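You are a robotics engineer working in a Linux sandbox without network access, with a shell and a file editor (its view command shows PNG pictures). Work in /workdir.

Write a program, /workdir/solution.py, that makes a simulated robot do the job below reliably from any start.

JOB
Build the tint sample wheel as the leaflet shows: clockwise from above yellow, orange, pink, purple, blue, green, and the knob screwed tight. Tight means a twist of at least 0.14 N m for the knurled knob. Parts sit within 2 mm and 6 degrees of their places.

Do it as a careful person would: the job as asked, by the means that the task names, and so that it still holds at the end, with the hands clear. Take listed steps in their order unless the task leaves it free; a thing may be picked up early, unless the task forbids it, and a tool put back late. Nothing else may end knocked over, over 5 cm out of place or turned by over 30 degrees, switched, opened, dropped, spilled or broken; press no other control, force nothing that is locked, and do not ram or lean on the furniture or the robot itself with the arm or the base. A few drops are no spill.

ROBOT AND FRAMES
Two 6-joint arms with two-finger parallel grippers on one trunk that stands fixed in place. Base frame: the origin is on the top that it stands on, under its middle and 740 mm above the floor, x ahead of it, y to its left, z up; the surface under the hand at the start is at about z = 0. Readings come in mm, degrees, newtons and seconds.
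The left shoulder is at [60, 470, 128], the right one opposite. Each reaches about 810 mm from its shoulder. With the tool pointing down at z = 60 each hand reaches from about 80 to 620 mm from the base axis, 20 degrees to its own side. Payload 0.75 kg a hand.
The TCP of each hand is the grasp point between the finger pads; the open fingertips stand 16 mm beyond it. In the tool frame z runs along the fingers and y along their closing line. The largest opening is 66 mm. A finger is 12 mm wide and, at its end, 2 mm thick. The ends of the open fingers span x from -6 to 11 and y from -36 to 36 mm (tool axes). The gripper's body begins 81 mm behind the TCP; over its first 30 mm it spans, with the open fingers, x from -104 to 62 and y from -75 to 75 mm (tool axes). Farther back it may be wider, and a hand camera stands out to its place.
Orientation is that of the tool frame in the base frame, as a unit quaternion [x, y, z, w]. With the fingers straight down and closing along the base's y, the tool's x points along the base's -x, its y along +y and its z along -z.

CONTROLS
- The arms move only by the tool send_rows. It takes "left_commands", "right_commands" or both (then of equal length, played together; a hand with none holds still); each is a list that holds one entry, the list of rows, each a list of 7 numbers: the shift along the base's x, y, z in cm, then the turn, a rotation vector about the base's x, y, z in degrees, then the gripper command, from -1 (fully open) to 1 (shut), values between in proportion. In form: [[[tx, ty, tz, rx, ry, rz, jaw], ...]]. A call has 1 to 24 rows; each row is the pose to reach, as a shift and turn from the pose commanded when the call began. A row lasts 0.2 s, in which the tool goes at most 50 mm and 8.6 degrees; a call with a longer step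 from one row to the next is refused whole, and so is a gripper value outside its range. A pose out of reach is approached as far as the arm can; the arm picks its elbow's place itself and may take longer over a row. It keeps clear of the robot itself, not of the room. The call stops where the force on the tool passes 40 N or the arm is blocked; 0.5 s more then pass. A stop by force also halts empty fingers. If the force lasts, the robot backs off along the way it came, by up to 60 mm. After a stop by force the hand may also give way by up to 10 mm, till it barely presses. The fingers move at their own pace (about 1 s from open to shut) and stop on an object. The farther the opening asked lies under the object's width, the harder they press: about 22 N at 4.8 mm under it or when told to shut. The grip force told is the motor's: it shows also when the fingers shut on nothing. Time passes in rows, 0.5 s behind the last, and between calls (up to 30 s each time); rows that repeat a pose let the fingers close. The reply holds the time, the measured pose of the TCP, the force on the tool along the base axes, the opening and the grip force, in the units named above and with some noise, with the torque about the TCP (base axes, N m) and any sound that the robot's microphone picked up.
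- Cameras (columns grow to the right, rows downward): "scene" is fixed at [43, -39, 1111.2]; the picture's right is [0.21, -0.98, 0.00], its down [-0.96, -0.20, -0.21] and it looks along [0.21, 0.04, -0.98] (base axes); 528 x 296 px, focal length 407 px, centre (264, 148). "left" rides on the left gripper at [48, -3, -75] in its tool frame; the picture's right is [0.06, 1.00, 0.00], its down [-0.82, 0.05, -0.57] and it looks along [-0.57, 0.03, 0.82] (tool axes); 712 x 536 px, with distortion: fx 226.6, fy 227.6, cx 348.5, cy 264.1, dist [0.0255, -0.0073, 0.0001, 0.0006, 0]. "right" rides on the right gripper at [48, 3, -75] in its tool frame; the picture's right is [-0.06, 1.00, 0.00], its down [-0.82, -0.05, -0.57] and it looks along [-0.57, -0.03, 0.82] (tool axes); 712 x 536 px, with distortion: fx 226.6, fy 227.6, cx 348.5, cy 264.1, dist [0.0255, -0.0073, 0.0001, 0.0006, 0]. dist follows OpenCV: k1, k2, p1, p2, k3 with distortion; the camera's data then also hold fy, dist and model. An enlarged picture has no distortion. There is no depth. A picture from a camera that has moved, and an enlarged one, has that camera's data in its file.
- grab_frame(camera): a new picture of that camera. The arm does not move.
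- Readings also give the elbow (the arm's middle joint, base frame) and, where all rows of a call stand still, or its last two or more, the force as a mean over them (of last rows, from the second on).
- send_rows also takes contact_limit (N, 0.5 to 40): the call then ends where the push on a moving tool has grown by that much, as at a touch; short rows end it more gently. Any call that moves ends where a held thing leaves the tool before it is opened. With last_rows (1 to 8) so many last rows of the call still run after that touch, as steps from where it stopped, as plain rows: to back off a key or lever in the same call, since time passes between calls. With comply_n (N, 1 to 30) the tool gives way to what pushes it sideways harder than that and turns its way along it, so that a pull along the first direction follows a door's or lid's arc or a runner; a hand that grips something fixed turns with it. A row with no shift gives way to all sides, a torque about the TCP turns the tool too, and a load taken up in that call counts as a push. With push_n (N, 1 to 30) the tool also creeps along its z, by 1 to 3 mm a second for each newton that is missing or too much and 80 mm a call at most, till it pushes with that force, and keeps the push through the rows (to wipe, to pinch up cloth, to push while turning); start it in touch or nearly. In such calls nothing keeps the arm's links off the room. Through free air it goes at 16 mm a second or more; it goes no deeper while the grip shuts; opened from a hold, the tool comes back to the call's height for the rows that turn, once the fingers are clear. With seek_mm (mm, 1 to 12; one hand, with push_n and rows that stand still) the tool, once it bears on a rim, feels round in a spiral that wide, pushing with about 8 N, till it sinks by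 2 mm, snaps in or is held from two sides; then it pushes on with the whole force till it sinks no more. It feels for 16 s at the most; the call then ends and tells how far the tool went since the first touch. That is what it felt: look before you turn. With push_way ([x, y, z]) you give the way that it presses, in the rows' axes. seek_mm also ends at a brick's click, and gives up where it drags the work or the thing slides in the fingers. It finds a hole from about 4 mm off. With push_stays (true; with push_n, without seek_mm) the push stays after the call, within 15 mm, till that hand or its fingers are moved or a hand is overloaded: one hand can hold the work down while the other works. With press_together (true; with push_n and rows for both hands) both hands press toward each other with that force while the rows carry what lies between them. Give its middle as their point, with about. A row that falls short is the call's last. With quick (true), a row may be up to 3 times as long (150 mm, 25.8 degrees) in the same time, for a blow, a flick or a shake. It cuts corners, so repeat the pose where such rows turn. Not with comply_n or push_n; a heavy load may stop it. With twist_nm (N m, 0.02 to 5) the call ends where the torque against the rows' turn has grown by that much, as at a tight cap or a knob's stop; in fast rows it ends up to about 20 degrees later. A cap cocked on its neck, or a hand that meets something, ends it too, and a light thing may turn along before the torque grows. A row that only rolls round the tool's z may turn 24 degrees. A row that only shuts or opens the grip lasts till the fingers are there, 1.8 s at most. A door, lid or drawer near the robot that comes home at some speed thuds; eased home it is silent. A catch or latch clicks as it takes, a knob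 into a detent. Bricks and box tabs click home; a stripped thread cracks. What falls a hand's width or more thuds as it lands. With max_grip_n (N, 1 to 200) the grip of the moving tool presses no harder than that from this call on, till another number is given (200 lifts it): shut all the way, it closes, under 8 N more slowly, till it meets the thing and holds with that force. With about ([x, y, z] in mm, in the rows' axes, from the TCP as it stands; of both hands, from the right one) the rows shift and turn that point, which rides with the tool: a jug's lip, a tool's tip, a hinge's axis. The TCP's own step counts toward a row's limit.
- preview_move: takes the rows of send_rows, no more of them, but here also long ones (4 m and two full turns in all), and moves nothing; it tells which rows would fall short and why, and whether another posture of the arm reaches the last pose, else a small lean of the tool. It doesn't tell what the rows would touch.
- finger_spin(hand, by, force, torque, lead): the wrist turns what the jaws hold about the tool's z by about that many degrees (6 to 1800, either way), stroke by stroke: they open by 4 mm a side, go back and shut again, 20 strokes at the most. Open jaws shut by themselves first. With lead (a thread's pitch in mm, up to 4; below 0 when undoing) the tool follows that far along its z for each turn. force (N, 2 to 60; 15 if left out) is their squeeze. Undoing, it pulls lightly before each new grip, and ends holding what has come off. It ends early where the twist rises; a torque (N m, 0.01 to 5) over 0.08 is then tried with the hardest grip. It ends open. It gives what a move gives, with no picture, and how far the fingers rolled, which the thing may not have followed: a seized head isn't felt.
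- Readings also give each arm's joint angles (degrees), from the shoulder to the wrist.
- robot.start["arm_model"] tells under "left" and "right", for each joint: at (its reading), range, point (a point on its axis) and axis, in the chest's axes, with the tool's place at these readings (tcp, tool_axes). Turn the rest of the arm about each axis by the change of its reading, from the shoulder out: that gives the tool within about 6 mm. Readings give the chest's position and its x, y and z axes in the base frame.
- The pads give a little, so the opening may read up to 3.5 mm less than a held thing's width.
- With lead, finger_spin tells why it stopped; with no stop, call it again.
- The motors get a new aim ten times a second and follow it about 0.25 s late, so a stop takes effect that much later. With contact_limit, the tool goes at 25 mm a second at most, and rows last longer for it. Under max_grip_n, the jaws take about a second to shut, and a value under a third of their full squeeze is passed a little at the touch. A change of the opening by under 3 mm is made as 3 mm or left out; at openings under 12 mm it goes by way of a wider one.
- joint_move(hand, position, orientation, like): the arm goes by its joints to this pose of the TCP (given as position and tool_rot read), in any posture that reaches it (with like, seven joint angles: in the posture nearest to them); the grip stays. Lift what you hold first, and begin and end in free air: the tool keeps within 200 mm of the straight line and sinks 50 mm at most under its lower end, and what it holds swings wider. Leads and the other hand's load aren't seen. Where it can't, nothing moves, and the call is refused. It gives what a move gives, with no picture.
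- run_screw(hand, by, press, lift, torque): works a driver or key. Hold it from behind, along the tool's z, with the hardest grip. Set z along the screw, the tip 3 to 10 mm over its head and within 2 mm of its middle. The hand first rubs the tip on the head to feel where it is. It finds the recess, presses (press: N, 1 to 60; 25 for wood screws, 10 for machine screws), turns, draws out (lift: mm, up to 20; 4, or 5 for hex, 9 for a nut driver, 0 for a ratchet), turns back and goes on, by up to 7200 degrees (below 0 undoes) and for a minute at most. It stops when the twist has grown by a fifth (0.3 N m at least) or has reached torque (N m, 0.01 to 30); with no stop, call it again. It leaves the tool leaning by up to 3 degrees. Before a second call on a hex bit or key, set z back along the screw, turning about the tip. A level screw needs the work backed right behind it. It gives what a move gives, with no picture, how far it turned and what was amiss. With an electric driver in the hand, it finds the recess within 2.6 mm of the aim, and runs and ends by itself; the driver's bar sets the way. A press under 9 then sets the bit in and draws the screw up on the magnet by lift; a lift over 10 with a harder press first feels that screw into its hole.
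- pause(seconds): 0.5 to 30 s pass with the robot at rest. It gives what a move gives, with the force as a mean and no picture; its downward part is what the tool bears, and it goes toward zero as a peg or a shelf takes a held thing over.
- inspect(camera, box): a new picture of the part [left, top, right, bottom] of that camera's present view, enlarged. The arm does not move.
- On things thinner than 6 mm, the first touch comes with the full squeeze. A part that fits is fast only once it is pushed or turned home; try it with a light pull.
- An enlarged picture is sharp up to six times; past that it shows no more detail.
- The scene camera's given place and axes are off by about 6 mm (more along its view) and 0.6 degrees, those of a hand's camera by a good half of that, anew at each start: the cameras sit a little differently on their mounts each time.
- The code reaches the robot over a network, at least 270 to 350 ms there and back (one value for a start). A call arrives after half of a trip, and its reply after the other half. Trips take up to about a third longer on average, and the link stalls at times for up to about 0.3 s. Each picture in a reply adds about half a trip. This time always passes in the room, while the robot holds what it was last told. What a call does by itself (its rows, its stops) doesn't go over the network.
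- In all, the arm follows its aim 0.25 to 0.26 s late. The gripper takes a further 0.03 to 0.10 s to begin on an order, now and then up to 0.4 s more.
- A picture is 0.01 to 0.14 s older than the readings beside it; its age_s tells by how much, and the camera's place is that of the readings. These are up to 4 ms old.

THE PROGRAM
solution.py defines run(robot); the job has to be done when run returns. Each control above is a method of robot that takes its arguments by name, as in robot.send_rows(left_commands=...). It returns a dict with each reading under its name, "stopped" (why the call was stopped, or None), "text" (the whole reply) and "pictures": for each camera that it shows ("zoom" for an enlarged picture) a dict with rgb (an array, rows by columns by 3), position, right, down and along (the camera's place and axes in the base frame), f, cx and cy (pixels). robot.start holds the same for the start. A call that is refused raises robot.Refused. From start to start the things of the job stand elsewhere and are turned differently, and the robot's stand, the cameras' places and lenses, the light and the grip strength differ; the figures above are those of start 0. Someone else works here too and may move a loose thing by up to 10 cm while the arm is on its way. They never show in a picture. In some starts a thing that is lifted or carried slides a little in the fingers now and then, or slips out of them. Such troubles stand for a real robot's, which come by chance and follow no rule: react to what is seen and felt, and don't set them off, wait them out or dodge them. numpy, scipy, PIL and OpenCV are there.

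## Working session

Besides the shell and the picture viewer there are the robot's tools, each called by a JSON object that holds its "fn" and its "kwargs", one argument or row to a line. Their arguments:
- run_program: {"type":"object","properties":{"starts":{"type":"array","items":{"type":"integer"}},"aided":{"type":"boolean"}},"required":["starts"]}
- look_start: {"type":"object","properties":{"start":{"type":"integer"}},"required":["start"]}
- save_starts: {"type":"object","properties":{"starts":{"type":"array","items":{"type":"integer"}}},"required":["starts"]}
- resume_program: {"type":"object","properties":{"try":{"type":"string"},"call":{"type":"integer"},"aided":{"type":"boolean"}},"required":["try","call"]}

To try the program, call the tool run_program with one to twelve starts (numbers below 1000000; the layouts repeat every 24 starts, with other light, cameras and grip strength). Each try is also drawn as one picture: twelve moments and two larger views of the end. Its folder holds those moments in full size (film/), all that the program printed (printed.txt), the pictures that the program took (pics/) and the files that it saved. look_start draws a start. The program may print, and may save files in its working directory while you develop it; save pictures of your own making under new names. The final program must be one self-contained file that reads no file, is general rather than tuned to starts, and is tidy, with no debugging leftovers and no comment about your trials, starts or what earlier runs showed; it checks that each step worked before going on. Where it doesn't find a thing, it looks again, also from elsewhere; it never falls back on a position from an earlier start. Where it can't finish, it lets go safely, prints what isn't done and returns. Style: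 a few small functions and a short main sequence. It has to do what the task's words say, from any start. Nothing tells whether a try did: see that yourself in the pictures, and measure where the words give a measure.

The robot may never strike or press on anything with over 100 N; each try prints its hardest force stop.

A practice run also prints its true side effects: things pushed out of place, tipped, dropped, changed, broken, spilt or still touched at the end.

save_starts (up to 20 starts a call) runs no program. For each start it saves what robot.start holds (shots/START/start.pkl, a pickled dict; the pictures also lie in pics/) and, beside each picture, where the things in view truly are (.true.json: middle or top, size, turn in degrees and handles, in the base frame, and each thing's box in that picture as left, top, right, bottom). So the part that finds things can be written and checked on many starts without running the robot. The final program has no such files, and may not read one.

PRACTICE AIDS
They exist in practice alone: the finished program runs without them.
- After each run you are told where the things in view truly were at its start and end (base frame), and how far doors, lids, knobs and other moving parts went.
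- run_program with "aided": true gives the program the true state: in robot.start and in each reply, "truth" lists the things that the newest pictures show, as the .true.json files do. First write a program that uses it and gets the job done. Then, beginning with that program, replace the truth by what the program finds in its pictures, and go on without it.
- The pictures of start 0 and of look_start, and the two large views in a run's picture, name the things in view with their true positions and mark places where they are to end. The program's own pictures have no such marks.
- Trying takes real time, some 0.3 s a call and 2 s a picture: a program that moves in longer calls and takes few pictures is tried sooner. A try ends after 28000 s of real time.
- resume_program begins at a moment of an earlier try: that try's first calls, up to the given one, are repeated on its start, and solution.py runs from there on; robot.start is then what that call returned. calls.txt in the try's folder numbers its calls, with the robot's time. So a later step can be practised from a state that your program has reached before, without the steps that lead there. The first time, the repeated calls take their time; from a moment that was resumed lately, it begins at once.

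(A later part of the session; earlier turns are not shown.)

```bash
cd /workdir && cut -c1-260 runs/018_start0/log.txt | grep -v "^left_\|^chest"
```

```text
[0] t: 867.0
right_position: [359.4, -47.1, 106.5]
right_tool_rot: [-0.513, 0.858, -0.013, 0.002]
right_force: [1.0, 2.7, -1.1]
right_moment: [0.05, -0.1, 0.04]
right_width: 26.6
right_grasp_force: 22.9
right_joint angles: [55.2, 35.1, 0.0, 61.2, -1.4, 84.1, -6.4]
right_elbow: [186.2, -288.0, 339.0]
right joints allow a turn about the tool's z of: [180.0, -160.0]
[1]   truth ([358.0, -45.0, 95.0], 77.0, 1) [('lens wheel', [359.0, -45.0, 45.0], -78.0), ('wheel foot', [359.0, -45.0, 45.0], -90.0)]
[1]    locate knurled knob sup 0.96 n 81 <[359.93 -43.39  87.31] z[-0.01  0.01  1.  ]> d [ 0.66 -0.37  5.31 -0.42 -0.51  0.  ]
[2]   roll -6->150 got 150.4 M [0.01, -0.02, 0.11] F [-4.8, -6.8, -1.6] tcp [356.01 -43.27 111.95] w 26.6 None
[3]    open_to 38.00 -> 37.6
[4]   roll 151->0 got -0.2 M [-0.04, 0.09, -0.13] F [-3.7, -5.0, 0.1] tcp [355.01 -41.8  112.39] w 37.6 None
[5]   truth ([309.0, -87.0, 55.0], -7.0, 149) [('lens wheel', [359.0, -45.0, 45.0], -78.0), ('wheel foot', [359.0, -45.0, 45.0], -90.0)]
[5]    locate knurled knob sup 0.42 n 32 <[360.79 -42.34  79.43] z[-0.1  -0.25  0.96]> d [ 5.78 -0.55 -2.57 14.43 -5.71 -0.  ]
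[6]   roll -0->-150 got -150.1 M [0.06, 0.02, -0.11] F [-6.3, -7.7, -2.2] tcp [354.92 -41.93 111.82] w 37.6 None
[7]   aim [1.92 1.46 3.64]
[8]    open_to 0.00 -> 7.4
[9]   roll -150->0 got -0.1 M [0.12, -0.02, 0.11] F [-5.7, -8.4, 0.3] tcp [359.77 -42.7  101.44] w 7.2 None
[10] STOPPED send_rows stopped in row 6 (right hand): the held thing left the tool; the commanded pose is now the measured one t: 889.7 left_position: [325.6, 442.2, 253.6] left_tool_rot: [-0.015, 1.0, 0.022, 0.01] left_force: [0.6, 0.0, -0.5] left_moment: [-0
[10]   roll -0->150 got 75.1 M [0.05, -0.05, 0.01] F [-5.6, -7.8, -2.1] tcp [353.92 -41.31 100.48] w 0.0 stopped in row 6 (right hand): the held thing left the tool; the commanded pose is now the measured one
[10] 0.0, 0.01]
right_position: [354.2, -45.3, 101.0]
right_tool_rot: [0.162, 0.984, -0.076, -0.003]
right_force: [-5.6, -7.8, -2.1]
right_moment: [0.05, -0.05, 0.01]
right_width: 0.0
right_grasp_force: 17.5
right_joint angles: [56.5, 42.1, 0.0, 50.3, -3.2, 95.8, 75.1]
right_elbow: [194.9, -265.1, 311.1]
right joints allow a turn about the tool's z of: [100.0, -250.0]
stopped in row 6 (right hand): the held thing left the tool; the commanded pose is now the measured one
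[11]   truth ([310.0, -86.0, 55.0], -6.0, 149) [('lens wheel', [359.0, -45.0, 45.0], -78.0), ('wheel foot', [359.0, -45.0, 45.0], -90.0)]
[11]    locate knurled knob sup 0.86 n 55 <[354.64 -26.32  86.2 ] z[ 0.05 -0.96  0.28]> d [ 0.72 15.    4.2  73.71  3.98  0.  ]
[12] pause {'seconds': 1} t: 892.1
right_position: [354.3, -45.2, 101.1]
right_tool_rot: [0.162, 0.984, -0.076, -0.003]
right_force: [-1.2, -2.4, -0.2]
right_mean force: [-2.58, -3.88, -0.76]
right_moment: [0.02, 0.01, -0.02]
right_width: 0.0
right_grasp_force: 17.3
right_joint angles: [56.5, 42.1, 0.0, 50.2, -3.2, 95.8, 75.1]
right_elbow: [194.9, -265.1, 311.1]
[12]   pause M [0.02, 0.01, -0.02]
[13]    open_to 38.00 -> 38.1
[14]   roll 75->0 got -0.6 M [-0.06, 0.02, -0.1] F [-3.8, -5.7, -1.0] tcp [350.93 -40.34 102.89] w 38.1 None
[15]   truth ([310.0, -86.0, 55.0], -6.0, 149) [('lens wheel', [359.0, -45.0, 45.0], -78.0), ('wheel foot', [359.0, -45.0, 45.0], -90.0)]
[15]    locate knurled knob sup 0.45 n 31 <[360.18 -41.5   77.81] z[-0.16 -0.16  0.97]> d [ 9.25 -1.16 -4.19  9.05 -9.3   0.04]
[16]   roll -1->-150 got -150.0 M [0.1, -0.03, -0.05] F [-7.5, -11.4, -2.5] tcp [353.75 -41.11 102.85] w 38.1 None
[17]   aim [0.49 0.94 2.72]
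[18]    open_to 0.00 -> 7.8
[19]   roll -150->0 got -0.6 M [0.09, 0.02, 0.12] F [-3.5, -7.9, 0.0] tcp [360.04 -41.73  98.02] w 7.5 None
[20] STOPPED send_rows stopped in row 5 (right hand): the held thing left the tool; the commanded pose is now the measured one t: 909.6 left_position: [325.6, 442.2, 253.6] left_tool_rot: [-0.015, 1.0, 0.022, 0.01] left_force: [0.2, 0.2, 0.5] left_moment: [0.0
[20]   roll -1->150 got 66.5 M [0.08, -0.02, -0.07] F [-6.0, -9.7, -2.7] tcp [352.29 -39.56  98.78] w 0.0 stopped in row 5 (right hand): the held thing left the tool; the commanded pose is now the measured one
[20] 1, -0.01]
right_position: [352.6, -43.4, 99.6]
right_tool_rot: [0.087, 0.989, -0.118, -0.018]
right_force: [-6.0, -9.7, -2.7]
right_moment: [0.08, -0.02, -0.07]
right_width: 0.0
right_grasp_force: 16.9
right_joint angles: [57.2, 47.7, 0.0, 40.8, -4.5, 104.5, 66.5]
right_elbow: [202.1, -250.2, 286.0]
right joints allow a turn about the tool's z of: [100.0, -240.0]
stopped in row 5 (right hand): the held thing left the tool; the commanded pose is now the measured one
[21]   truth ([307.0, -81.0, 55.0], -9.0, 149) [('lens wheel', [358.0, -42.0, 45.0], -82.0), ('wheel foot', [358.0, -42.0, 45.0], -93.0)]
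[21]    locate knurled knob sup 0.70 n 69 <[371.08 -29.35  62.72] z[ 0.21 -0.92  0.34]> d [ 18.79  10.21 -19.28  68.16  15.7   -0.  ]
[22] pause {'seconds': 1} t: 912.0
right_position: [352.6, -43.4, 99.8]
right_tool_rot: [0.087, 0.989, -0.118, -0.018]
right_force: [-5.3, -7.8, -1.6]
right_mean force: [-6.03, -8.79, -2.19]
right_moment: [0.08, -0.08, -0.07]
right_width: 0.0
right_grasp_force: 17.3
right_joint angles: [57.2, 47.7, 0.0, 40.7, -4.5, 104.5, 66.5]
right_elbow: [202.1, -250.2, 286.0]
[22]   pause M [0.08, -0.08, -0.07]
[23]    open_to 38.00 -> 38.1
[24]   roll 66->0 got -0.2 M [0.05, -0.12, -0.06] F [-9.2, -11.6, -3.0] tcp [350.2  -38.1  101.59] w 38.1 None
[25]   truth ([307.0, -81.0, 55.0], -9.0, 149) [('lens wheel', [358.0, -42.0, 45.0], -82.0), ('wheel foot', [358.0, -42.0, 45.0], -93.0)]
[25]    locate knurled knob sup 0.47 n 35 <[359.05 -38.19  75.73] z[-0.07 -0.08  0.99]> d [ 8.85 -0.09 -6.27  4.64 -4.21  0.  ]
[26]   roll -0->-150 got -150.2 M [-0.06, 0.05, -0.04] F [-3.7, -5.3, -0.6] tcp [352.24 -39.   100.87] w 38.1 None
[27]   aim [1.28 0.8  2.83]
[28]    open_to 0.00 -> 8.2
[29]   roll -151->0 got -0.7 M [0.13, 0.01, 0.15] F [-6.1, -10.9, 0.4] tcp [360.78 -36.58  97.55] w 7.4 None
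[30]   roll -1->150 got 149.5 M [0.17, -0.13, 0.16] F [-3.0, -5.3, 1.7] tcp [360.74 -35.42  98.16] w 7.5 None
[31]    open_to 38.00 -> 38.4
[32] TEXT t: 933.3
right_position: [356.7, -40.2, 95.7]
right_tool_rot: [0.175, 0.97, -0.165, -0.022]
right_force: [-2.3, -3.0, 0.3]
right_moment: [0.07, -0.11, -0.07]
right_width: 38.4
right_grasp_force: 0.0
right_joint angles: [57.2, 62.6, 0.0, 13.6, -5.7, 122.1, 75.3]
right_elbow: [218.8, -223.1, 213.0]
right hand out of reach, approached as far as the arm can: row 5 (row 5: the arm is stretched; short by 2.0 mm and 19.0 degree
[32]   roll 150->0 got 75.3 M [0.07, -0.11, -0.07] F [-2.3, -3.0, 0.3] tcp [356.54 -36.78  94.53] w 38.4 None
[33]   truth ([306.0, -81.0, 55.0], -9.0, 149) [('lens wheel', [358.0, -42.0, 45.0], -82.0), ('wheel foot', [358.0, -42.0, 45.0], -93.0)]
[33]    locate knurled knob sup 0.41 n 34 <[355.6  -29.56  74.87] z[ 0.03 -0.14  0.99]> d [-0.93  7.21 -7.13  8.01  1.69  0.01]
[34] TEXT t: 935.7
right_position: [355.7, -42.6, 96.0]
right_tool_rot: [-0.422, 0.89, -0.119, -0.123]
right_force: [-2.2, -2.8, 1.3]
right_moment: [0.06, -0.07, -0.04]
right_width: 38.4
right_grasp_force: 0.1
right_joint angles: [56.9, 62.8, 0.0, 13.4, -5.0, 123.0, 4.1]
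right_elbow: [220.2, -224.1, 211.9]
right hand out of reach, approached as far as the arm can: row 4 (row 4: the arm is stretched; short by 2.0 mm and 4.0 degrees)

[34]   roll 75->-150 got 4.1 M [0.06, -0.07, -0.04] F [-2.2, -2.8, 1.3] tcp [355.54 -39.2   94.81] w 38.4 None
[35]   aim [ 0.05  1.56 -0.04]
[36]    open_to 0.00 -> 7.4
[37] STOPPED send_rows stopped in row 4 (right hand): the held thing left the tool; the commanded pose is now the measured one t: 941.2 left_position: [325.6, 442.2, 253.6] left_tool_rot: [-0.015, 1.0, 0.022, 0.01] left_force: [-0.2, 0.4, 0.6] left_moment: [0.
[37]   roll 4->150 got 48.4 M [0.1, -0.12, -0.02] F [-1.5, -3.4, -1.4] tcp [369.32 -34.15  91.2 ] w 0.0 stopped in row 4 (right hand): the held thing left the tool; the commanded pose is now the measured one
[37]  0.0, 0.02]
right_position: [369.5, -37.7, 92.2]
right_tool_rot: [-0.05, 0.989, -0.123, -0.06]
right_force: [-1.5, -3.4, -1.4]
right_moment: [0.1, -0.12, -0.02]
right_width: 0.0
right_grasp_force: 15.7
right_joint angles: [55.6, 61.6, 0.0, 15.7, -3.5, 118.2, 48.4]
right_elbow: [225.1, -229.0, 218.0]
right joints allow a turn about the tool's z of: [120.0, -220.0]
stopped in row 4 (right hand): the held thing left the tool; the commanded pose is now the measured one
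[38]   truth ([301.0, -81.0, 55.0], -12.0, 149) [('lens wheel', [355.0, -45.0, 45.0], -85.0), ('wheel foot', [355.0, -45.0, 45.0], -96.0)]
[38]    locate knurled knob sup 0.00 n 0 None 
[39] pause {'seconds': 1} t: 943.7
right_position: [369.5, -37.8, 92.3]
right_tool_rot: [-0.05, 0.989, -0.124, -0.06]
right_force: [-1.2, -4.2, -1.6]
right_mean force: [-2.17, -3.39, -1.39]
right_moment: [0.09, -0.09, -0.03]
right_width: 0.0
right_grasp_force: 15.1
right_joint angles: [55.6, 61.6, 0.0, 15.6, -3.5, 118.2, 48.4]
right_elbow: [225.1, -229.0, 218.0]
[39]   pause M [0.09, -0.09, -0.03]
[40]    open_to 38.00 -> 38.1
[41]   roll 48->0 got 0.2 M [0.05, -0.05, -0.04] F [-1.0, -1.7, -2.1] tcp [367.96 -34.58  83.19] w 38.1 None
[42]   truth ([301.0, -81.0, 55.0], -12.0, 150) [('lens wheel', [355.0, -45.0, 45.0], -85.0), ('wheel foot', [355.0, -45.0, 45.0], -96.0)]
[42]    locate knurled knob sup 0.33 n 23 <[363.37 -36.89  79.73] z[ 0.06 -0.14  0.99]> d [-4.59 -2.3  -2.27  7.9   3.34  0.  ]
[43] TEXT t: 949.4
right_position: [365.4, -38.1, 94.8]
right_tool_rot: [0.932, -0.334, -0.026, 0.139]
right_force: [-2.8, -2.7, 1.2]
right_moment: [0.01, -0.12, -0.06]
right_width: 38.1
right_grasp_force: 0.1
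right_joint angles: [55.2, 62.5, 0.0, 13.4, -1.5, 120.2, -85.9]
right_elbow: [228.0, -229.0, 214.0]
right hand out of reach, approached as far as the arm can: row 5 (row 5: the arm is stretched; short by 2.0 mm and 8.0 degrees
[43]   roll 0->-150 got -85.9 M [0.01, -0.12, -0.06] F [-2.8, -2.7, 1.2] tcp [365.22 -34.59  93.85] w 38.1 None
[44]   aim [  0.77  -1.66 -12.81]
[45]    open_to 0.00 -> 15.0
[46] TEXT t: 958.8
right_position: [369.6, -45.0, 98.5]
right_tool_rot: [-0.677, 0.72, -0.055, -0.139]
right_force: [-2.3, -4.2, 0.5]
right_moment: [0.11, 0.02, 0.08]
right_width: 0.0
right_grasp_force: 17.8
right_joint angles: [55.0, 61.9, 0.0, 14.1, -3.4, 120.9, -32.9]
right_elbow: [227.9, -230.0, 216.9]
right hand out of reach, approached as far as the arm can: row 4 (row 4: the arm is stretched; short by 2.0 mm and 4.0 degrees)

[46]   roll -86->0 got -32.9 M [0.11, 0.02, 0.08] F [-2.3, -4.2, 0.5] tcp [369.5  -41.52  97.42] w 0.0 None
[47] TEXT t: 961.2
right_position: [369.5, -48.0, 98.7]
right_tool_rot: [0.105, 0.982, -0.15, -0.046]
right_force: [-1.7, -5.9, 0.3]
right_moment: [0.1, -0.1, 0.06]
right_width: 0.0
right_grasp_force: 17.2
right_joint angles: [55.1, 61.5, 0.0, 15.0, -4.2, 121.2, 65.7]
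right_elbow: [226.9, -229.9, 219.0]
right hand out of reach, approached as far as the arm can: row 8 (row 8: the arm is stretched; short by 3.0 mm and 14.0 degrees)
r
[47]   roll -33->150 got 65.7 M [0.1, -0.1, 0.06] F [-1.7, -5.9, 0.3] tcp [369.41 -44.53  97.55] w 0.0 None
[48]    open_to 38.00 -> 38.1
[49]   roll 66->0 got 0.1 M [0.08, -0.1, -0.06] F [-2.7, -4.8, 0.6] tcp [364.87 -42.43  95.07] w 38.1 None
[50]   truth ([291.0, -86.0, 49.0], -17.0, 180) [('lens wheel', [355.0, -44.0, 45.0], -88.0), ('wheel foot', [354.0, -44.0, 45.0], -98.0)]
[50]    locate knurled knob sup 0.32 n 24 <[358.56 -42.89  76.63] z[ 0.05 -0.1   0.99]> d [-6.31 -0.46 -5.37  5.92  2.78 -0.01]
[51] TEXT t: 967.2
right_position: [362.7, -46.3, 97.9]
right_tool_rot: [0.844, -0.511, 0.014, 0.163]
right_force: [-2.3, -2.6, -0.1]
right_moment: [0.05, -0.02, -0.07]
right_width: 38.1
right_grasp_force: 0.1
right_joint angles: [55.4, 62.0, 0.0, 14.4, -3.1, 122.2, -63.5]
right_elbow: [225.9, -229.1, 216.1]
right hand out of reach, approached as far as the arm can: row 4 (row 4: the arm is stretched; short by 2.0 mm and 11.0 degrees
[51]   roll 0->-150 got -63.5 M [0.05, -0.02, -0.07] F [-2.3, -2.6, -0.1] tcp [362.58 -42.85  96.77] w 38.1 None
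[52]   aim [ -1.33  -0.58 -13.89]
[53]    open_to 0.00 -> 23.0
[54] TEXT t: 976.4
right_position: [364.4, -49.4, 91.3]
right_tool_rot: [-0.523, 0.835, -0.09, -0.147]
right_force: [4.2, 4.4, 3.4]
right_moment: [0.03, 0.07, 0.07]
right_width: 0.0
right_grasp_force: 17.7
right_joint angles: [55.2, 62.0, 0.0, 16.0, -3.3, 121.7, -10.2]
right_elbow: [226.9, -230.1, 216.2]
right hand out of reach, approached as far as the arm can: row 5 (row 5: joint 5 at its end (1 is at the shoulder); short by 2.0 
[54]   roll -64->0 got -10.2 M [0.03, 0.07, 0.07] F [4.2, 4.4, 3.4] tcp [364.26 -45.94  90.1 ] w 0.0 None
[55] TEXT t: 978.5
right_position: [361.6, -52.7, 95.9]
right_tool_rot: [0.072, 0.98, -0.171, -0.065]
right_force: [-1.0, -5.0, 2.6]
right_moment: [0.12, 0.04, 0.14]
right_width: 0.0
right_grasp_force: 17.1
right_joint angles: [55.5, 63.1, 0.0, 13.0, -4.1, 124.7, 62.2]
right_elbow: [226.9, -227.0, 210.1]
right hand out of reach, approached as far as the arm can: row 6 (row 6: joint 5 at its end (1 is at the shoulder); short by 3.0 m
[55]   roll -10->150 got 62.2 M [0.12, 0.04, 0.14] F [-1.0, -5.0, 2.6] tcp [361.51 -49.33  94.62] w 0.0 None
[56]    open_to 38.00 -> 34.6
[57]   roll 62->0 got 0.9 M [-0.14, -0.05, -0.05] F [0.3, 1.9, 1.4] tcp [363.39 -48.87  93.28] w 38.1 None
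[58]   truth ([305.0, -91.0, 49.0], -8.0, 180) [('lens wheel', [361.0, -40.0, 45.0], -79.0), ('wheel foot', [361.0, -40.0, 45.0], -89.0)]
[58]    locate knurled knob sup 0.55 n 29 <[364.68 -38.22  76.7 ] z[-0.06 -0.15  0.99]> d [ 1.29 10.65 -5.3   8.82 -3.72  0.02]
[59] TEXT t: 985.1
right_position: [375.6, -64.7, 94.4]
right_tool_rot: [0.982, -0.043, -0.086, 0.165]
right_force: [1.9, -6.9, 0.9]
right_moment: [-0.02, -0.18, -0.1]
right_width: 37.1
right_grasp_force: 0.1
right_joint angles: [53.1, 62.8, 0.0, 14.1, -3.0, 124.3, -123.1]
right_elbow: [237.0, -234.9, 212.0]
right hand out of reach, approached as far as the arm can: row 7 (row 7: joint 5 at its end (1 is at the shoulder); short by 
[59]   roll 1->-150 got -123.1 M [-0.02, -0.18, -0.1] F [1.9, -6.9, 0.9] tcp [375.6  -61.31  93.05] w 37.1 None
[59] Traceback (most recent call last):
  File "solution.py", line 1048, in run
    try: _k(Spy(robot))
         ~~^^^^^^^^^^^^
  File "solution.py", line 1083, in _k
    tip=np.array([0,0,11.]);aim=arm.bend(arm.joints,tip,apply(pose,[0,0,9]));arm.follow([aim,aim]);log('  aim',apply(arm.tool,tip)-apply(pose,[0,0,9]))
                                                                             ~~~~~~~~~~^^^^^^^^^^^
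  File "solution.py", line 1031, in follow
    r=_follow(s,path,*a,**k)
  File "solution.py", line 437, in follow
    stopped = self.play(path)["stopped"]
              ~~~~~~~~~^^^^^^
  File "solution.py", line 414, in play
    reply = self.read(self.robot.send_rows(**{self.hand + "_commands": [rows]}, **options))
                      ~~~~~~~~~~~~~~~~~~~~^^^^^^^^^^^^^^^^^^^^^^^^^^^^^^^^^^^^^^^^^^^^^^^^
  File "solution.py", line 974, in g
    r=LAST[0]=f(**kw);N[0]+=1
              ~^^^^^^
           ~~~~~~~~~~~~^^
Refused: row 1 steps farther than a row can; nothing moved
```

```bash
cd /workdir && cat dev/base0.py dev/e4.py dev/e5.py dev/e6.py | cut -c1-220; ls runs/00[6-9]_start0 runs/01[0-2]_start0 | head -70
```

```text
import time, pickle, numpy as np, cv2
from scipy.spatial.transform import Rotation as Rot
JO=[0,1,3,4,5,6]
def rotv(v): return Rot.from_rotvec(v,degrees=True).as_matrix()
def logr(R): return Rot.from_matrix(R).as_rotvec(degrees=True)
def down(yaw=0,pitch=0,roll=0):
    return rotv([0,0,yaw])@rotv([0,pitch,0])@rotv([roll,0,0])@np.diag([-1.,1,-1])
class Kin:
    def __init__(s,st,hand):
        m=st['arm_model'][hand]
        s.q0=np.array(m['at'])[JO]; s.pt=np.array(m['point'])[JO]+[0,0,128]; s.ax=np.array(m['axis'])[JO]
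        s.ax/=np.linalg.norm(s.ax,axis=1)[:,None]
        s.p0=np.array(m['tcp'])+[0,0,128]; s.R0=Rot.from_matrix(np.array(m['tool_axes']).T).as_matrix()
        s.rng=np.array(m['range'])[JO]
    def fk(s,q,jac=False):
        R=np.eye(3);t=np.zeros(3);A=[];P=[]
        for a,p,d in zip(s.ax,s.pt,np.array(q)-s.q0):
            A.append(R@a);P.append(R@p+t)
            Q=rotv(a*d); t=t+R@(p-Q@p); R=R@Q
        p=R@s.p0+t
        if not jac: return p,R@s.R0
        A=np.array(A);P=np.array(P)
        return p,R@s.R0,np.vstack([np.cross(A,p-P).T*np.pi/180,A.T])
    def ik(s,p,R,q):
        q=np.array(q,float)
        for i in range(50):
            pp,RR,J=s.fk(q,True)
            e=np.r_[p-pp,logr(R@RR.T)]
            if np.abs(e).max()<1e-3: break
            d=np.linalg.solve(J.T@J+1e-3*np.eye(6),J.T@e); q+=d*min(1,20/np.abs(d).max())
        return q
class Arm:
    def __init__(s,robot,hand):
        s.robot=robot;s.hand=hand;s.kin=Kin(robot.start,hand);s.take(robot.start)
        s.cp,s.cR=s.p.copy(),s.R.copy();s.jaw=-1
    def take(s,r):
        s.r=r;h=s.hand
        s.p=np.array(r[h+'_position']);s.R=Rot.from_quat(r[h+'_tool_rot']).as_matrix()
        s.q=np.array(r[h+'_joint angles'])[JO];s.f=np.array(r[h+'_force']);s.m=np.array(r[h+'_moment']);s.w=r[h+'_width']
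    def send(s,poses,**kw):
        rows=[[*((p-s.cp)/10),*logr(R@s.cR.T),s.jaw] for p,R in poses]
        r=s.robot.send_rows(**{s.hand+'_commands':[[[float(x) for x in w] for w in rows]]},**kw)
        s.take(r); s.cp,s.cR=np.array(poses[-1][0],float),poses[-1][1]
        return r
    def line(s,p,R=None,step=30,turn=8,hold=0,**kw):
        p=np.array(p,float);R=s.cR if R is None else R
        v=logr(R@s.cR.T)
        n=int(max(1,np.ceil(np.linalg.norm(p-s.cp)/step),np.ceil(np.linalg.norm(v)/turn)))
        P=[(s.cp+(p-s.cp)*k/n,rotv(v*k/n)@s.cR) for k in range(1,n+1)]+[(p,R)]*hold
        for i in range(0,len(P),24): r=s.send(P[i:i+24],**kw)
        return r
def slim(r):
    return {k:v for k,v in r.items() if k not in('text','arm_model')}
def proj(pic,P):
    P=np.atleast_2d(P)-pic['position']
    x,y,z=P@pic['right'],P@pic['down'],P@pic['along']
    return np.c_[pic['f']*x/z+pic['cx'],pic.get('fy',pic['f'])*y/z+pic['cy']]
def boxof(pic,P,m):
    u=proj(pic,P);H,W=pic['rgb'].shape[:2]
    return [int(max(0,u[:,0].min()-m)),int(max(0,u[:,1].min()-m)),int(min(W,u[:,0].max()+m)),int(min(H,u[:,1].max()+m))]
def run(robot):
    A={'left':Arm(robot,'left'),'right':Arm(robot,'right')}
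    F=np.array([359,-45,0.]);D=[];S=[]
    a=A['left'];sc=robot.start['pictures']['scene']
    a.line([330,330,330],down())
    for R in (down(-30,-85),down(-30,-85)@rotv([0,0,90])):
        a.line([450,180,400],R,hold=3)
        z=robot.inspect(camera='scene',box=boxof(sc,[a.p+a.R@[x,y,zz] for x in(-120,80) for y in(-70,70) for zz in(20,-200)],5))['pictures']['zoom']
        S.append((slim(a.r),z))
    a.line([330,400,300],down())
    ring=np.array([F+[55*np.cos(t),55*np.sin(t),z] for t in np.arange(12)*np.pi/6 for z in(0,12)]+[F+[0,0,90]])
    for h,sh in (('left',470),('right',-470)):
        a=A[h];d=F[:2]-[60,sh];az=np.degrees(np.arctan2(d[1],d[0]));u=np.r_[d/np.linalg.norm(d),0];v=np.cross([0,0,1],u)
        b=-20 if h=='left' else 0
        a.line(F-150*u+[0,0,200],down(az,b),hold=2)
        D.append((h,'tips',slim(a.r),robot.inspect(camera=h,box=[240,180,460,280])['pictures']['zoom']))
        for du,dv,z,yaw,pit,rol in [(-30,0,130,0,0,0),(-10,0,120,0,0,0),(-70,0,130,0,0,0),(-20,40,130,0,0,0),(-20,-40,130,0,0,0),(-10,-30,130,60,0,0),(-10,30,130,-60,0,0),(-30,0,190,0,0,0),(-30,0,130,0,-15,0),(-30,0,130,
            a.line(F+du*u+dv*v+[0,0,z],down(az,b+pit,rol)@rotv([0,0,-yaw]),hold=2)
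            g=robot.grab_frame(camera=h)['pictures'][h]
            D.append((h,'foot',slim(a.r),robot.inspect(camera=h,box=boxof(g,ring,22))['pictures']['zoom']))
        a.line([300,sh*.8,250],down())
    a.jaw=1;a.line(F-70*u+[0,0,130],down(az),hold=5);a.line(F-85*u+[0,0,28],hold=3)
    for k in range(12):
        a.line(a.cp+u*5,hold=1);print(a.p,a.f)
    a.line(a.cp-u*50+[0,0,30]);a.line(a.cp+[0,0,120]);robot.grab_frame(camera='right')
    pickle.dump((D,S),open('d.pkl','wb'))
import pickle,traceback
np.set_printoptions(precision=2,suppress=True,linewidth=200)
LOG=open('log.txt','w')
def log(*a): print(*a,file=LOG,flush=True)
D=[];TAG=[''];TRUTH={}
_read=Arm.read
def read(s,r):
    for t in r.get('truth') or []: TRUTH[t['name']]=t
    s.reply=r
    return _read(s,r)
Arm.read=read
_look=Arm.look
def look(s,p,r):
    v=_look(s,p,r)
    D.append(dict(hand=s.hand,tag=TAG[0],pic=LAST[0]['pictures']['zoom'],joints=v.joints,read=s.joints,errors=s.errors.copy(),width=s.width,point=p,truth=dict(TRUTH)))
    return v
Arm.look=look
_adj=adjust
def adjust(arm,s,f,foot):
    o=_adj(arm,s,f,foot);log('adjust',len(s),len(f),arm.errors,o);return o
_refine=refine
LAST=[None]
class Spy:
    def __init__(s,r): s.r=r
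    def __getattr__(s,k): return getattr(s.r,k)
    def inspect(s,**k):
        r=LAST[0]=s.r.inspect(**k)
        for t in r.get('truth') or []: TRUTH[t['name']]=t
        return r
def run(robot):
    robot=Spy(robot)
    A={h:Arm(robot,h) for h in('left','right')}
    F=np.array([*TRUTH['wheel foot']['centre'][:2],0.]) if 'wheel foot' in TRUTH else np.array([334,-45,0.])
    try:
      for h in('left','right'):
        a=A[h];way=bearing(F-a.shoulder)
        TAG[0]='footover';a.go(vantage(np.array([334,-45,0.]),380,pointing(F,way,a.lean+15)));a.look(np.array([334,-45,0.]),150)
        if 'wheel foot' in TRUTH: F=np.array([*TRUTH['wheel foot']['centre'][:2],0.])
        TAG[0]='cal';f=calibrate(a,F);log('foot',f,F)
        for k in range(3):
            g=pointing(f+[10*k,-8*k,150],way,a.lean);a.go(moved(g,[-60*(k-1),50*a.side,20]));a.go(g);log('arrive',gap(a.tool,g))
            for dz in (8,16,22,27,32,32,32):
                gg=moved(g,[0,0,-dz]);a.nudge(gg);log('  step',dz,gap(a.tool,gg))
        TAG[0]='over'
        for sp in ([(190,190),(360,270)] if h=='left' else [(400,-330),(200,-330)]):
            p=np.array([*sp,0.]);a.go(vantage(p,400,pointing(p,0,5)));a.look(p,190)
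        for n in (['spacer sleeve','lens wheel'] if h=='left' else ['blue sample lens','yellow sample lens','keeper disc','nylon washer','knurled knob']):
            TAG[0]=n
            if n not in TRUTH: continue
            R=TRUTH[n]['size'][0]/2
            for dist,yaw,lean in[(190,0,0),(160,0,0),(150,0,35),(160,70,-20),(170,-70,20)]:
                c=np.array(TRUTH[n]['centre']);way=bearing(c-a.shoulder)
                try: a.go(vantage(c,dist+(80 if R>60 else 0),pointing(c,way+yaw,lean)));a.look(c,R+12)
                except Trouble as e: log(n,e)
            a.go(moved(a.tool,[0,0,60]))
        a.go(pointing([330,400*a.side,250],0))
    except Exception: log(traceback.format_exc());print(traceback.format_exc()[-300:])
    pickle.dump((D,{h:a.mount for h,a in A.items()},{k:v for k,v in robot.start.items()}),open('d.pkl','wb'))
import time
import pickle,traceback
np.set_printoptions(precision=2,suppress=True,linewidth=200)
LOG=open('log.txt','w')
def log(*a): print(*a,file=LOG,flush=True)
def run(robot):
    a=Arm(robot,'right')
    a.go(pointing([350,-60,150],55))
    S=[None]
    def show(tag,r):
        a.read(r);q=np.array(r['right_joint angles'])[JOINTS];p=np.array(r['right_position'])
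        if S[0] is not None: log(tag,'dq',q-S[0][0],'dp',p-S[0][1])
        S[0]=(q,p)
    def send(tag,rows,**k): show(tag,robot.send_rows(right_commands=[[[*map(float,np.r_[r[:3]/10,r[3:]]),-1] for r in rows]],**k))
    Z=np.zeros(6)
    show('',robot.pause(seconds=1))
    q=a.joints.copy()
    def jm(tag):
        T=a.chain(q)[0];like=np.zeros(7);like[JOINTS]=q;t=time.time()
        try:
            r=robot.joint_move(hand='right',position=T[:3,3].tolist(),orientation=Rotation.from_matrix(T[:3,:3]).as_quat().tolist(),like=like.tolist())
            show(tag+' t=%.1f %.1f'%(r['t'],time.time()-t),r);return r
        except Exception as e: log(e)
    log(jm('first')['text'])
    for i in range(14): q[4]-=.1;jm('p-.1')
    for i in range(10): q[4]+=.1;jm('p+.1')
    for i in range(12): q[3]+=.1;jm('r+.1')
    for i in range(14): q[1]+=.15;jm('j2+.15')
    for i in range(5): q[1]+=1;jm('j2+1')
    for i in range(8): send('z+6',[np.array([0,0,6,0,0,0])])
    for i in range(8): send('z-6',[np.array([0,0,-6,0,0,0])])
runs/006_start0:
calls.txt
film
film.png
pics
printed.txt
solution.py

runs/007_start0:
calls.txt
d.pkl
film
film.png
pics
printed.txt
solution.py

runs/008_start0:
calls.txt
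d.pkl
film
film.png
pics
printed.txt
solution.py

runs/009_start0:
calls.txt
d.pkl
film
film.png
log.txt
pics
printed.txt
solution.py

runs/010_start0:
calls.txt
d.pkl
film
film.png
log.txt
pics
printed.txt
solution.py

runs/011_start0:
calls.txt
film
film.png
log.txt
pics
printed.txt
solution.py

runs/012_start0:
calls.txt
film
film.png
log.txt
pics
printed.txt
solution.py
```

```bash
cd /workdir && head -40 runs/012_start0/log.txt | cut -c1-200; echo ...; tail -22 runs/012_start0/log.txt | cut -c1-200; head -50 runs/011_start0/log.txt | cut -c1-200; grep -n "^def run" -A25 runs/011_start0/solution.py | cut -c1-200
```

```text
first t=7.4 0.6 dq [0.  0.5 0.  0.  0.1 0. ] dp [-0.3 -0.3 -4. ]
t: 7.4
left_position: [395.9, 471.7, 278.7]
left_tool_rot: [-0.001, 1.0, -0.002, -0.01]
left_force: [-1.3, -0.1, -0.9]
left_moment: [-0.06, -0.04, -0.03]
left_width: 65.9
left_grasp_force: 0.0
left_joint angles: [-0.4, -2.9, 0.0, 83.8, 0.2, 100.4, -0.3]
left_elbow: [103.9, 469.9, 431.2]
right_position: [348.6, -64.5, 138.1]
right_tool_rot: [-0.459, 0.889, -0.005, -0.012]
right_force: [-0.5, 0.3, 1.6]
right_moment: [0.06, -0.06, 0.0]
right_width: 65.9
right_grasp_force: 0.0
right_joint angles: [54.5, 30.6, 0.0, 62.9, 0.1, 88.1, -0.1]
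right_elbow: [178.0, -304.0, 356.0]
chest position: [0.1, 0.3, 128.0]
chest axes: [[1.0, 0.0, 0.0], [0.0, 1.0, 0.0], [0.0, 0.0, 1.0]]
p-.1 t=8.5 0.5 dq [0.  0.  0.1 0.  0.  0. ] dp [-0.1  0.  -0.8]
p-.1 t=9.6 0.5 dq [0.  0.1 0.  0.  0.  0. ] dp [ 0.  -0.2 -1.1]
p-.1 t=10.7 0.5 dq [0. 0. 0. 0. 0. 0.] dp [ 0.   0.  -0.2]
p-.1 t=11.8 0.5 dq [ 0.   0.1  0.4  0.  -0.7  0. ] dp [ 0.5  1.  -1.8]
p-.1 t=12.8 0.5 dq [0. 0. 0. 0. 0. 0.] dp [ 0.  -0.1 -0.2]
p-.1 t=13.8 0.4 dq [0. 0. 0. 0. 0. 0.] dp [ 0.   0.  -0.2]
p-.1 t=14.8 0.4 dq [0. 0. 0. 0. 0. 0.] dp [ 0.1 -0.2 -0.2]
p-.1 t=15.8 0.4 dq [ 0.   0.   0.   0.  -0.1  0. ] dp [0.1 0.2 0. ]
p-.1 t=16.9 0.4 dq [0. 0. 0. 0. 0. 0.] dp [ 0.   0.1 -0.1]
p-.1 t=17.9 0.5 dq [0. 0. 0. 0. 0. 0.] dp [0.1 0.  0. ]
p-.1 t=18.9 0.4 dq [0. 0. 0. 0. 0. 0.] dp [ 0.   0.  -0.1]
p-.1 t=20.0 0.4 dq [ 0.   0.2 -0.1  0.   0.1  0. ] dp [ 0.1  0.2 -0.6]
p-.1 t=21.1 0.4 dq [ 0.  0.  0.  0. -1.  0.] dp [ 1.7  2.5 -0.5]
p-.1 t=22.1 0.4 dq [0.  0.  0.1 0.  0.  0. ] dp [-0.1  0.  -0.1]
p+.1 t=23.1 0.5 dq [0. 0. 0. 0. 0. 0.] dp [ 0.  -0.1 -0.1]
p+.1 t=24.2 0.5 dq [0.  0.  0.1 0.  0.  0. ] dp [-0.3 -0.3 -1. ]
p+.1 t=25.3 0.5 dq [ 0.   0.  -0.1  0.   0.6  0. ] dp [-1.2 -1.7  0.5]
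p+.1 t=26.3 0.4 dq [0.  0.  0.  0.  0.2 0. ] dp [ 0.  -0.1  0.4]
p+.1 t=27.3 0.4 dq [ 0.   0.   0.   0.  -0.1  0. ] dp [0.  0.1 0. ]
p+.1 t=28.4 0.5 dq [ 0.   0.   0.   0.  -0.1  0. ] dp [ 0.3  0.3 -0.2]
...
j2+.15 t=59.5 0.5 dq [0.  0.2 0.  0.  0.  0. ] dp [-0.2  0.  -2. ]
j2+1 t=60.6 0.4 dq [ 0.   1.1  0.  -0.1  0.   0. ] dp [ 0.3 -0.4 -9.1]
j2+1 t=61.6 0.5 dq [0.  0.9 0.  0.  0.  0. ] dp [-0.3 -0.5 -8.1]
j2+1 t=62.7 0.5 dq [0.  0.9 0.  0.  0.  0. ] dp [-0.2 -0.4 -8. ]
j2+1 t=63.7 0.5 dq [0.  1.3 0.  0.  0.2 0. ] dp [ -0.8  -1.1 -10.6]
j2+1 t=64.8 0.5 dq [0.  1.1 0.  0.  0.1 0. ] dp [-0.6 -1.1 -9.7]
z+6 dq [ 0.   0.1 -0.5  0.   0.8  0. ] dp [-0.7 -1.   1.8]
z+6 dq [ 0.   0.  -0.8  0.   1.1  0. ] dp [-0.3  0.1  4.2]
z+6 dq [ 0.   0.  -0.8  0.   0.9  0. ] dp [0.4 0.  3.9]
z+6 dq [ 0.   0.  -0.9  0.   1.1  0. ] dp [-0.2  0.2  5.1]
z+6 dq [ 0.   0.  -0.7  0.   0.9  0. ] dp [-0.1  0.   3.4]
z+6 dq [ 0.   0.  -1.2  0.   1.2  0. ] dp [0.7 0.7 6.2]
z+6 dq [ 0.   0.  -0.7  0.   1.   0. ] dp [-0.3 -0.6  4.3]
z+6 dq [ 0.   0.  -1.2  0.   1.1  0. ] dp [0.2 0.6 6. ]
z-6 dq [ 0.   0.   0.1  0.  -0.7  0. ] dp [ 1.3  2.  -0.1]
z-6 dq [ 0.  -0.1  1.2  0.  -1.3  0. ] dp [-0.1 -0.3 -6.5]
z-6 dq [ 0.   0.   0.6  0.  -0.9  0. ] dp [ 0.5  0.7 -2.7]
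z-6 dq [ 0.   0.   1.2  0.  -1.1  0. ] dp [-0.6 -1.  -6.2]
z-6 dq [ 0.   0.   0.7  0.  -1.   0. ] dp [ 0.3  0.5 -3.6]
z-6 dq [ 0.   0.   0.9  0.  -1.   0. ] dp [-0.3 -0.7 -4.8]
z-6 dq [ 0.   0.   0.7  0.  -1.1  0. ] dp [ 0.5  0.8 -3.6]
z-6 dq [ 0.   0.   0.5  0.  -0.8  0. ] dp [ 0.4  0.4 -2.6]
zero1 dq [ 0.   0.  -0.1  0.   0.   0. ] dp [ 0.1  0.1 -0.2]
zero1 dq [0. 0. 0. 0. 0. 0.] dp [0.  0.1 0.1]
zero1 dq [0. 0. 0. 0. 0. 0.] dp [0.  0.2 0. ]
zero1 dq [0. 0. 0. 0. 0. 0.] dp [0.  0.1 0. ]
zero1 dq [ 0.   0.  -0.1  0.   0.   0. ] dp [-0.1  0.1  0. ]
zero1 dq [0.  0.1 0.  0.  0.  0. ] dp [-0.1  0.2  0.2]
zero1 dq [0. 0. 0. 0. 0. 0.] dp [0.  0.1 0. ]
zero1 dq [0. 0. 0. 0. 0. 0.] dp [0.  0.1 0. ]
zero4 dq [ 0.1  0.  -0.1  0.   0.   0. ] dp [-0.1  0.1  0. ]
zero4 dq [0. 0. 0. 0. 0. 0.] dp [0.  0.2 0. ]
zero4 dq [ 0.   0.   0.   0.   0.  -0.1] dp [-0.1 -0.1 -0.1]
zero4 dq [0. 0. 0. 0. 0. 0.] dp [-0.1  0.1 -0.1]
zero4 dq [0.  0.1 0.  0.  0.  0. ] dp [0.  0.1 0. ]
zero4 dq [ 0.   0.  -0.1  0.   0.   0. ] dp [-0.1  0.1 -0.1]
p+.1 dq [0. 0. 0. 0. 0. 0.] dp [0. 0. 0.]
p+.1 dq [0. 0. 0. 0. 0. 0.] dp [0.  0.1 0. ]
p+.1 dq [0. 0. 0. 0. 0. 0.] dp [-0.1  0.  -0.1]
p+.1 dq [0. 0. 0. 0. 0. 0.] dp [0.  0.1 0. ]
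p+.1 dq [0.  0.1 0.  0.  0.6 0. ] dp [-1.3 -1.3 -0.4]
p+.1 dq [ 0.   0.   0.   0.  -0.2  0. ] dp [0.6 0.4 0. ]
p+.1 dq [0. 0. 0. 0. 0. 0.] dp [ 0.   0.  -0.1]
p+.1 dq [0.1 0.  0.  0.  0.1 0. ] dp [-0.4 -0.3 -0.2]
p+.1 dq [ 0.   0.  -0.1  0.   0.5  0. ] dp [-0.6 -0.9  0.5]
p+.1 dq [ 0.   0.  -0.1  0.   0.   0. ] dp [0.1 0.1 0.1]
p+.1 dq [0. 0. 0. 0. 0. 0.] dp [-0.1  0.  -0.1]
p+.1 dq [0. 0. 0. 0. 0. 0.] dp [0.1 0.2 0. ]
p-.1 x4 dq [0.  0.  0.1 0.  0.  0. ] dp [-0.1  0.  -0.2]
p-.1 x4 dq [ 0.   0.1 -0.1  0.   0.   0. ] dp [-0.1  0.1 -0.1]
p-.1 x4 dq [0. 0. 0. 0. 0. 0.] dp [-0.1  0.1 -0.2]
p-.1 x4 dq [0. 0. 0. 0. 0. 0.] dp [ 0.   0.1 -0.1]
p-.1 x4 dq [ 0.   0.   0.   0.   0.  -0.1] dp [0.  0.1 0. ]
p-.1 x4 dq [ 0.   0.  -0.1  0.   0.   0. ] dp [0.1 0.2 0. ]
p-.1 x4 dq [ 0.   0.1  0.   0.3 -0.5 -0.2] dp [0.1 1.9 0. ]
p-.1 x4 dq [0. 0. 0. 0. 0. 0.] dp [ 0.   0.  -0.2]
p-.1 x4 dq [0.  0.  0.1 0.  0.  0. ] dp [ 0.  -0.1 -0.1]
p-.1 x4 dq [ 0.   0.   0.  -0.2 -0.5  0. ] dp [1.4 0.9 0. ]
p-.1 x4 dq [0. 0. 0. 0. 0. 0.] dp [-0.1  0.  -0.1]
p-.1 x4 dq [0. 0. 0. 0. 0. 0.] dp [ 0.   0.  -0.1]
r+.1 dq [0. 0. 0. 0. 0. 0.] dp [0. 0. 0.]
r+.1 dq [0. 0. 0. 0. 0. 0.] dp [ 0.   0.1 -0.1]
r+.1 dq [0. 0. 0. 0. 0. 0.] dp [0.  0.1 0. ]
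r+.1 dq [ 0.1  0.   0.2  0.3 -0.4  0. ] dp [-0.4  1.4 -0.9]
r+.1 dq [ 0.   0.   0.   0.  -0.1  0. ] dp [-0.1  0.  -0.1]
r+.1 dq [0. 0. 0. 0. 0. 0.] dp [ 0.  -0.1 -0.1]
r+.1 dq [0.  0.  0.  0.2 0.5 0. ] dp [-1.7 -0.6 -0.2]
r+.1 dq [0.  0.  0.  0.  0.1 0. ] dp [-0.1  0.   0.1]
r+.1 dq [ 0.   0.  -0.1  0.3 -0.4  0. ] dp [0.3 1.4 0. ]
r+.1 dq [0.  0.  0.1 0.  0.  0. ] dp [-0.1  0.   0. ]
r+.1 dq [0. 0. 0. 0. 0. 0.] dp [-0.1  0.  -0.1]
r+.1 dq [0. 0. 0. 0. 0. 0.] dp [0. 0. 0.]
458:def run(robot):
459-    a=Arm(robot,'right')
460-    a.go(pointing([350,-60,150],55))
461-    S=[None]
462-    def show(tag,r):
463-        a.read(r);q=np.array(r['right_joint angles'])[JOINTS];p=np.array(r['right_position'])
464-        if S[0] is not None: log(tag,'dq',q-S[0][0],'dp',p-S[0][1])
465-        S[0]=(q,p)
466-    def send(tag,rows,**k): show(tag,robot.send_rows(right_commands=[[[*map(float,np.r_[r[:3]/10,r[3:]]),-1] for r in rows]],**k))
467-    Z=np.zeros(6)
468-    show('',robot.pause(seconds=1))
469-    for i in range(8): send('zero1',[Z])
470-    for i in range(6): send('zero4',[Z]*4)
471-    def dj(j,d):
472-        v=np.zeros(6);v[j]=d;return gap(a.chain(a.joints)[0],a.chain(a.joints+v)[0])
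473-    for i in range(12): send('p+.1',[dj(4,.1)])
474-    for i in range(12): send('p-.1 x4',[dj(4,-.1)]*4)
475-    for i in range(12): send('r+.1',[dj(3,.1)])
476-    for i in range(12): send('z-.5',[np.array([0,0,-.5,0,0,0])])
477-    for i in range(8): send('z-2 ramp',[np.array([0,0,-2*k/6,0,0,0]) for k in range(1,7)])
478-    for i in range(8): send('p+.2 cl',[dj(4,.2)],contact_limit=30)
479-    q=a.joints.copy()
480-    for i in range(12):
481-        q[4]-=.1;T=a.chain(q)[0]
482-        try: show('jm -.1',robot.joint_move(hand='right',position=T[:3,3].tolist(),orientation=Rotation.from_matrix(T[:3,:3]).as_quat().tolist()))
483-        except Exception as e: log(e)
```

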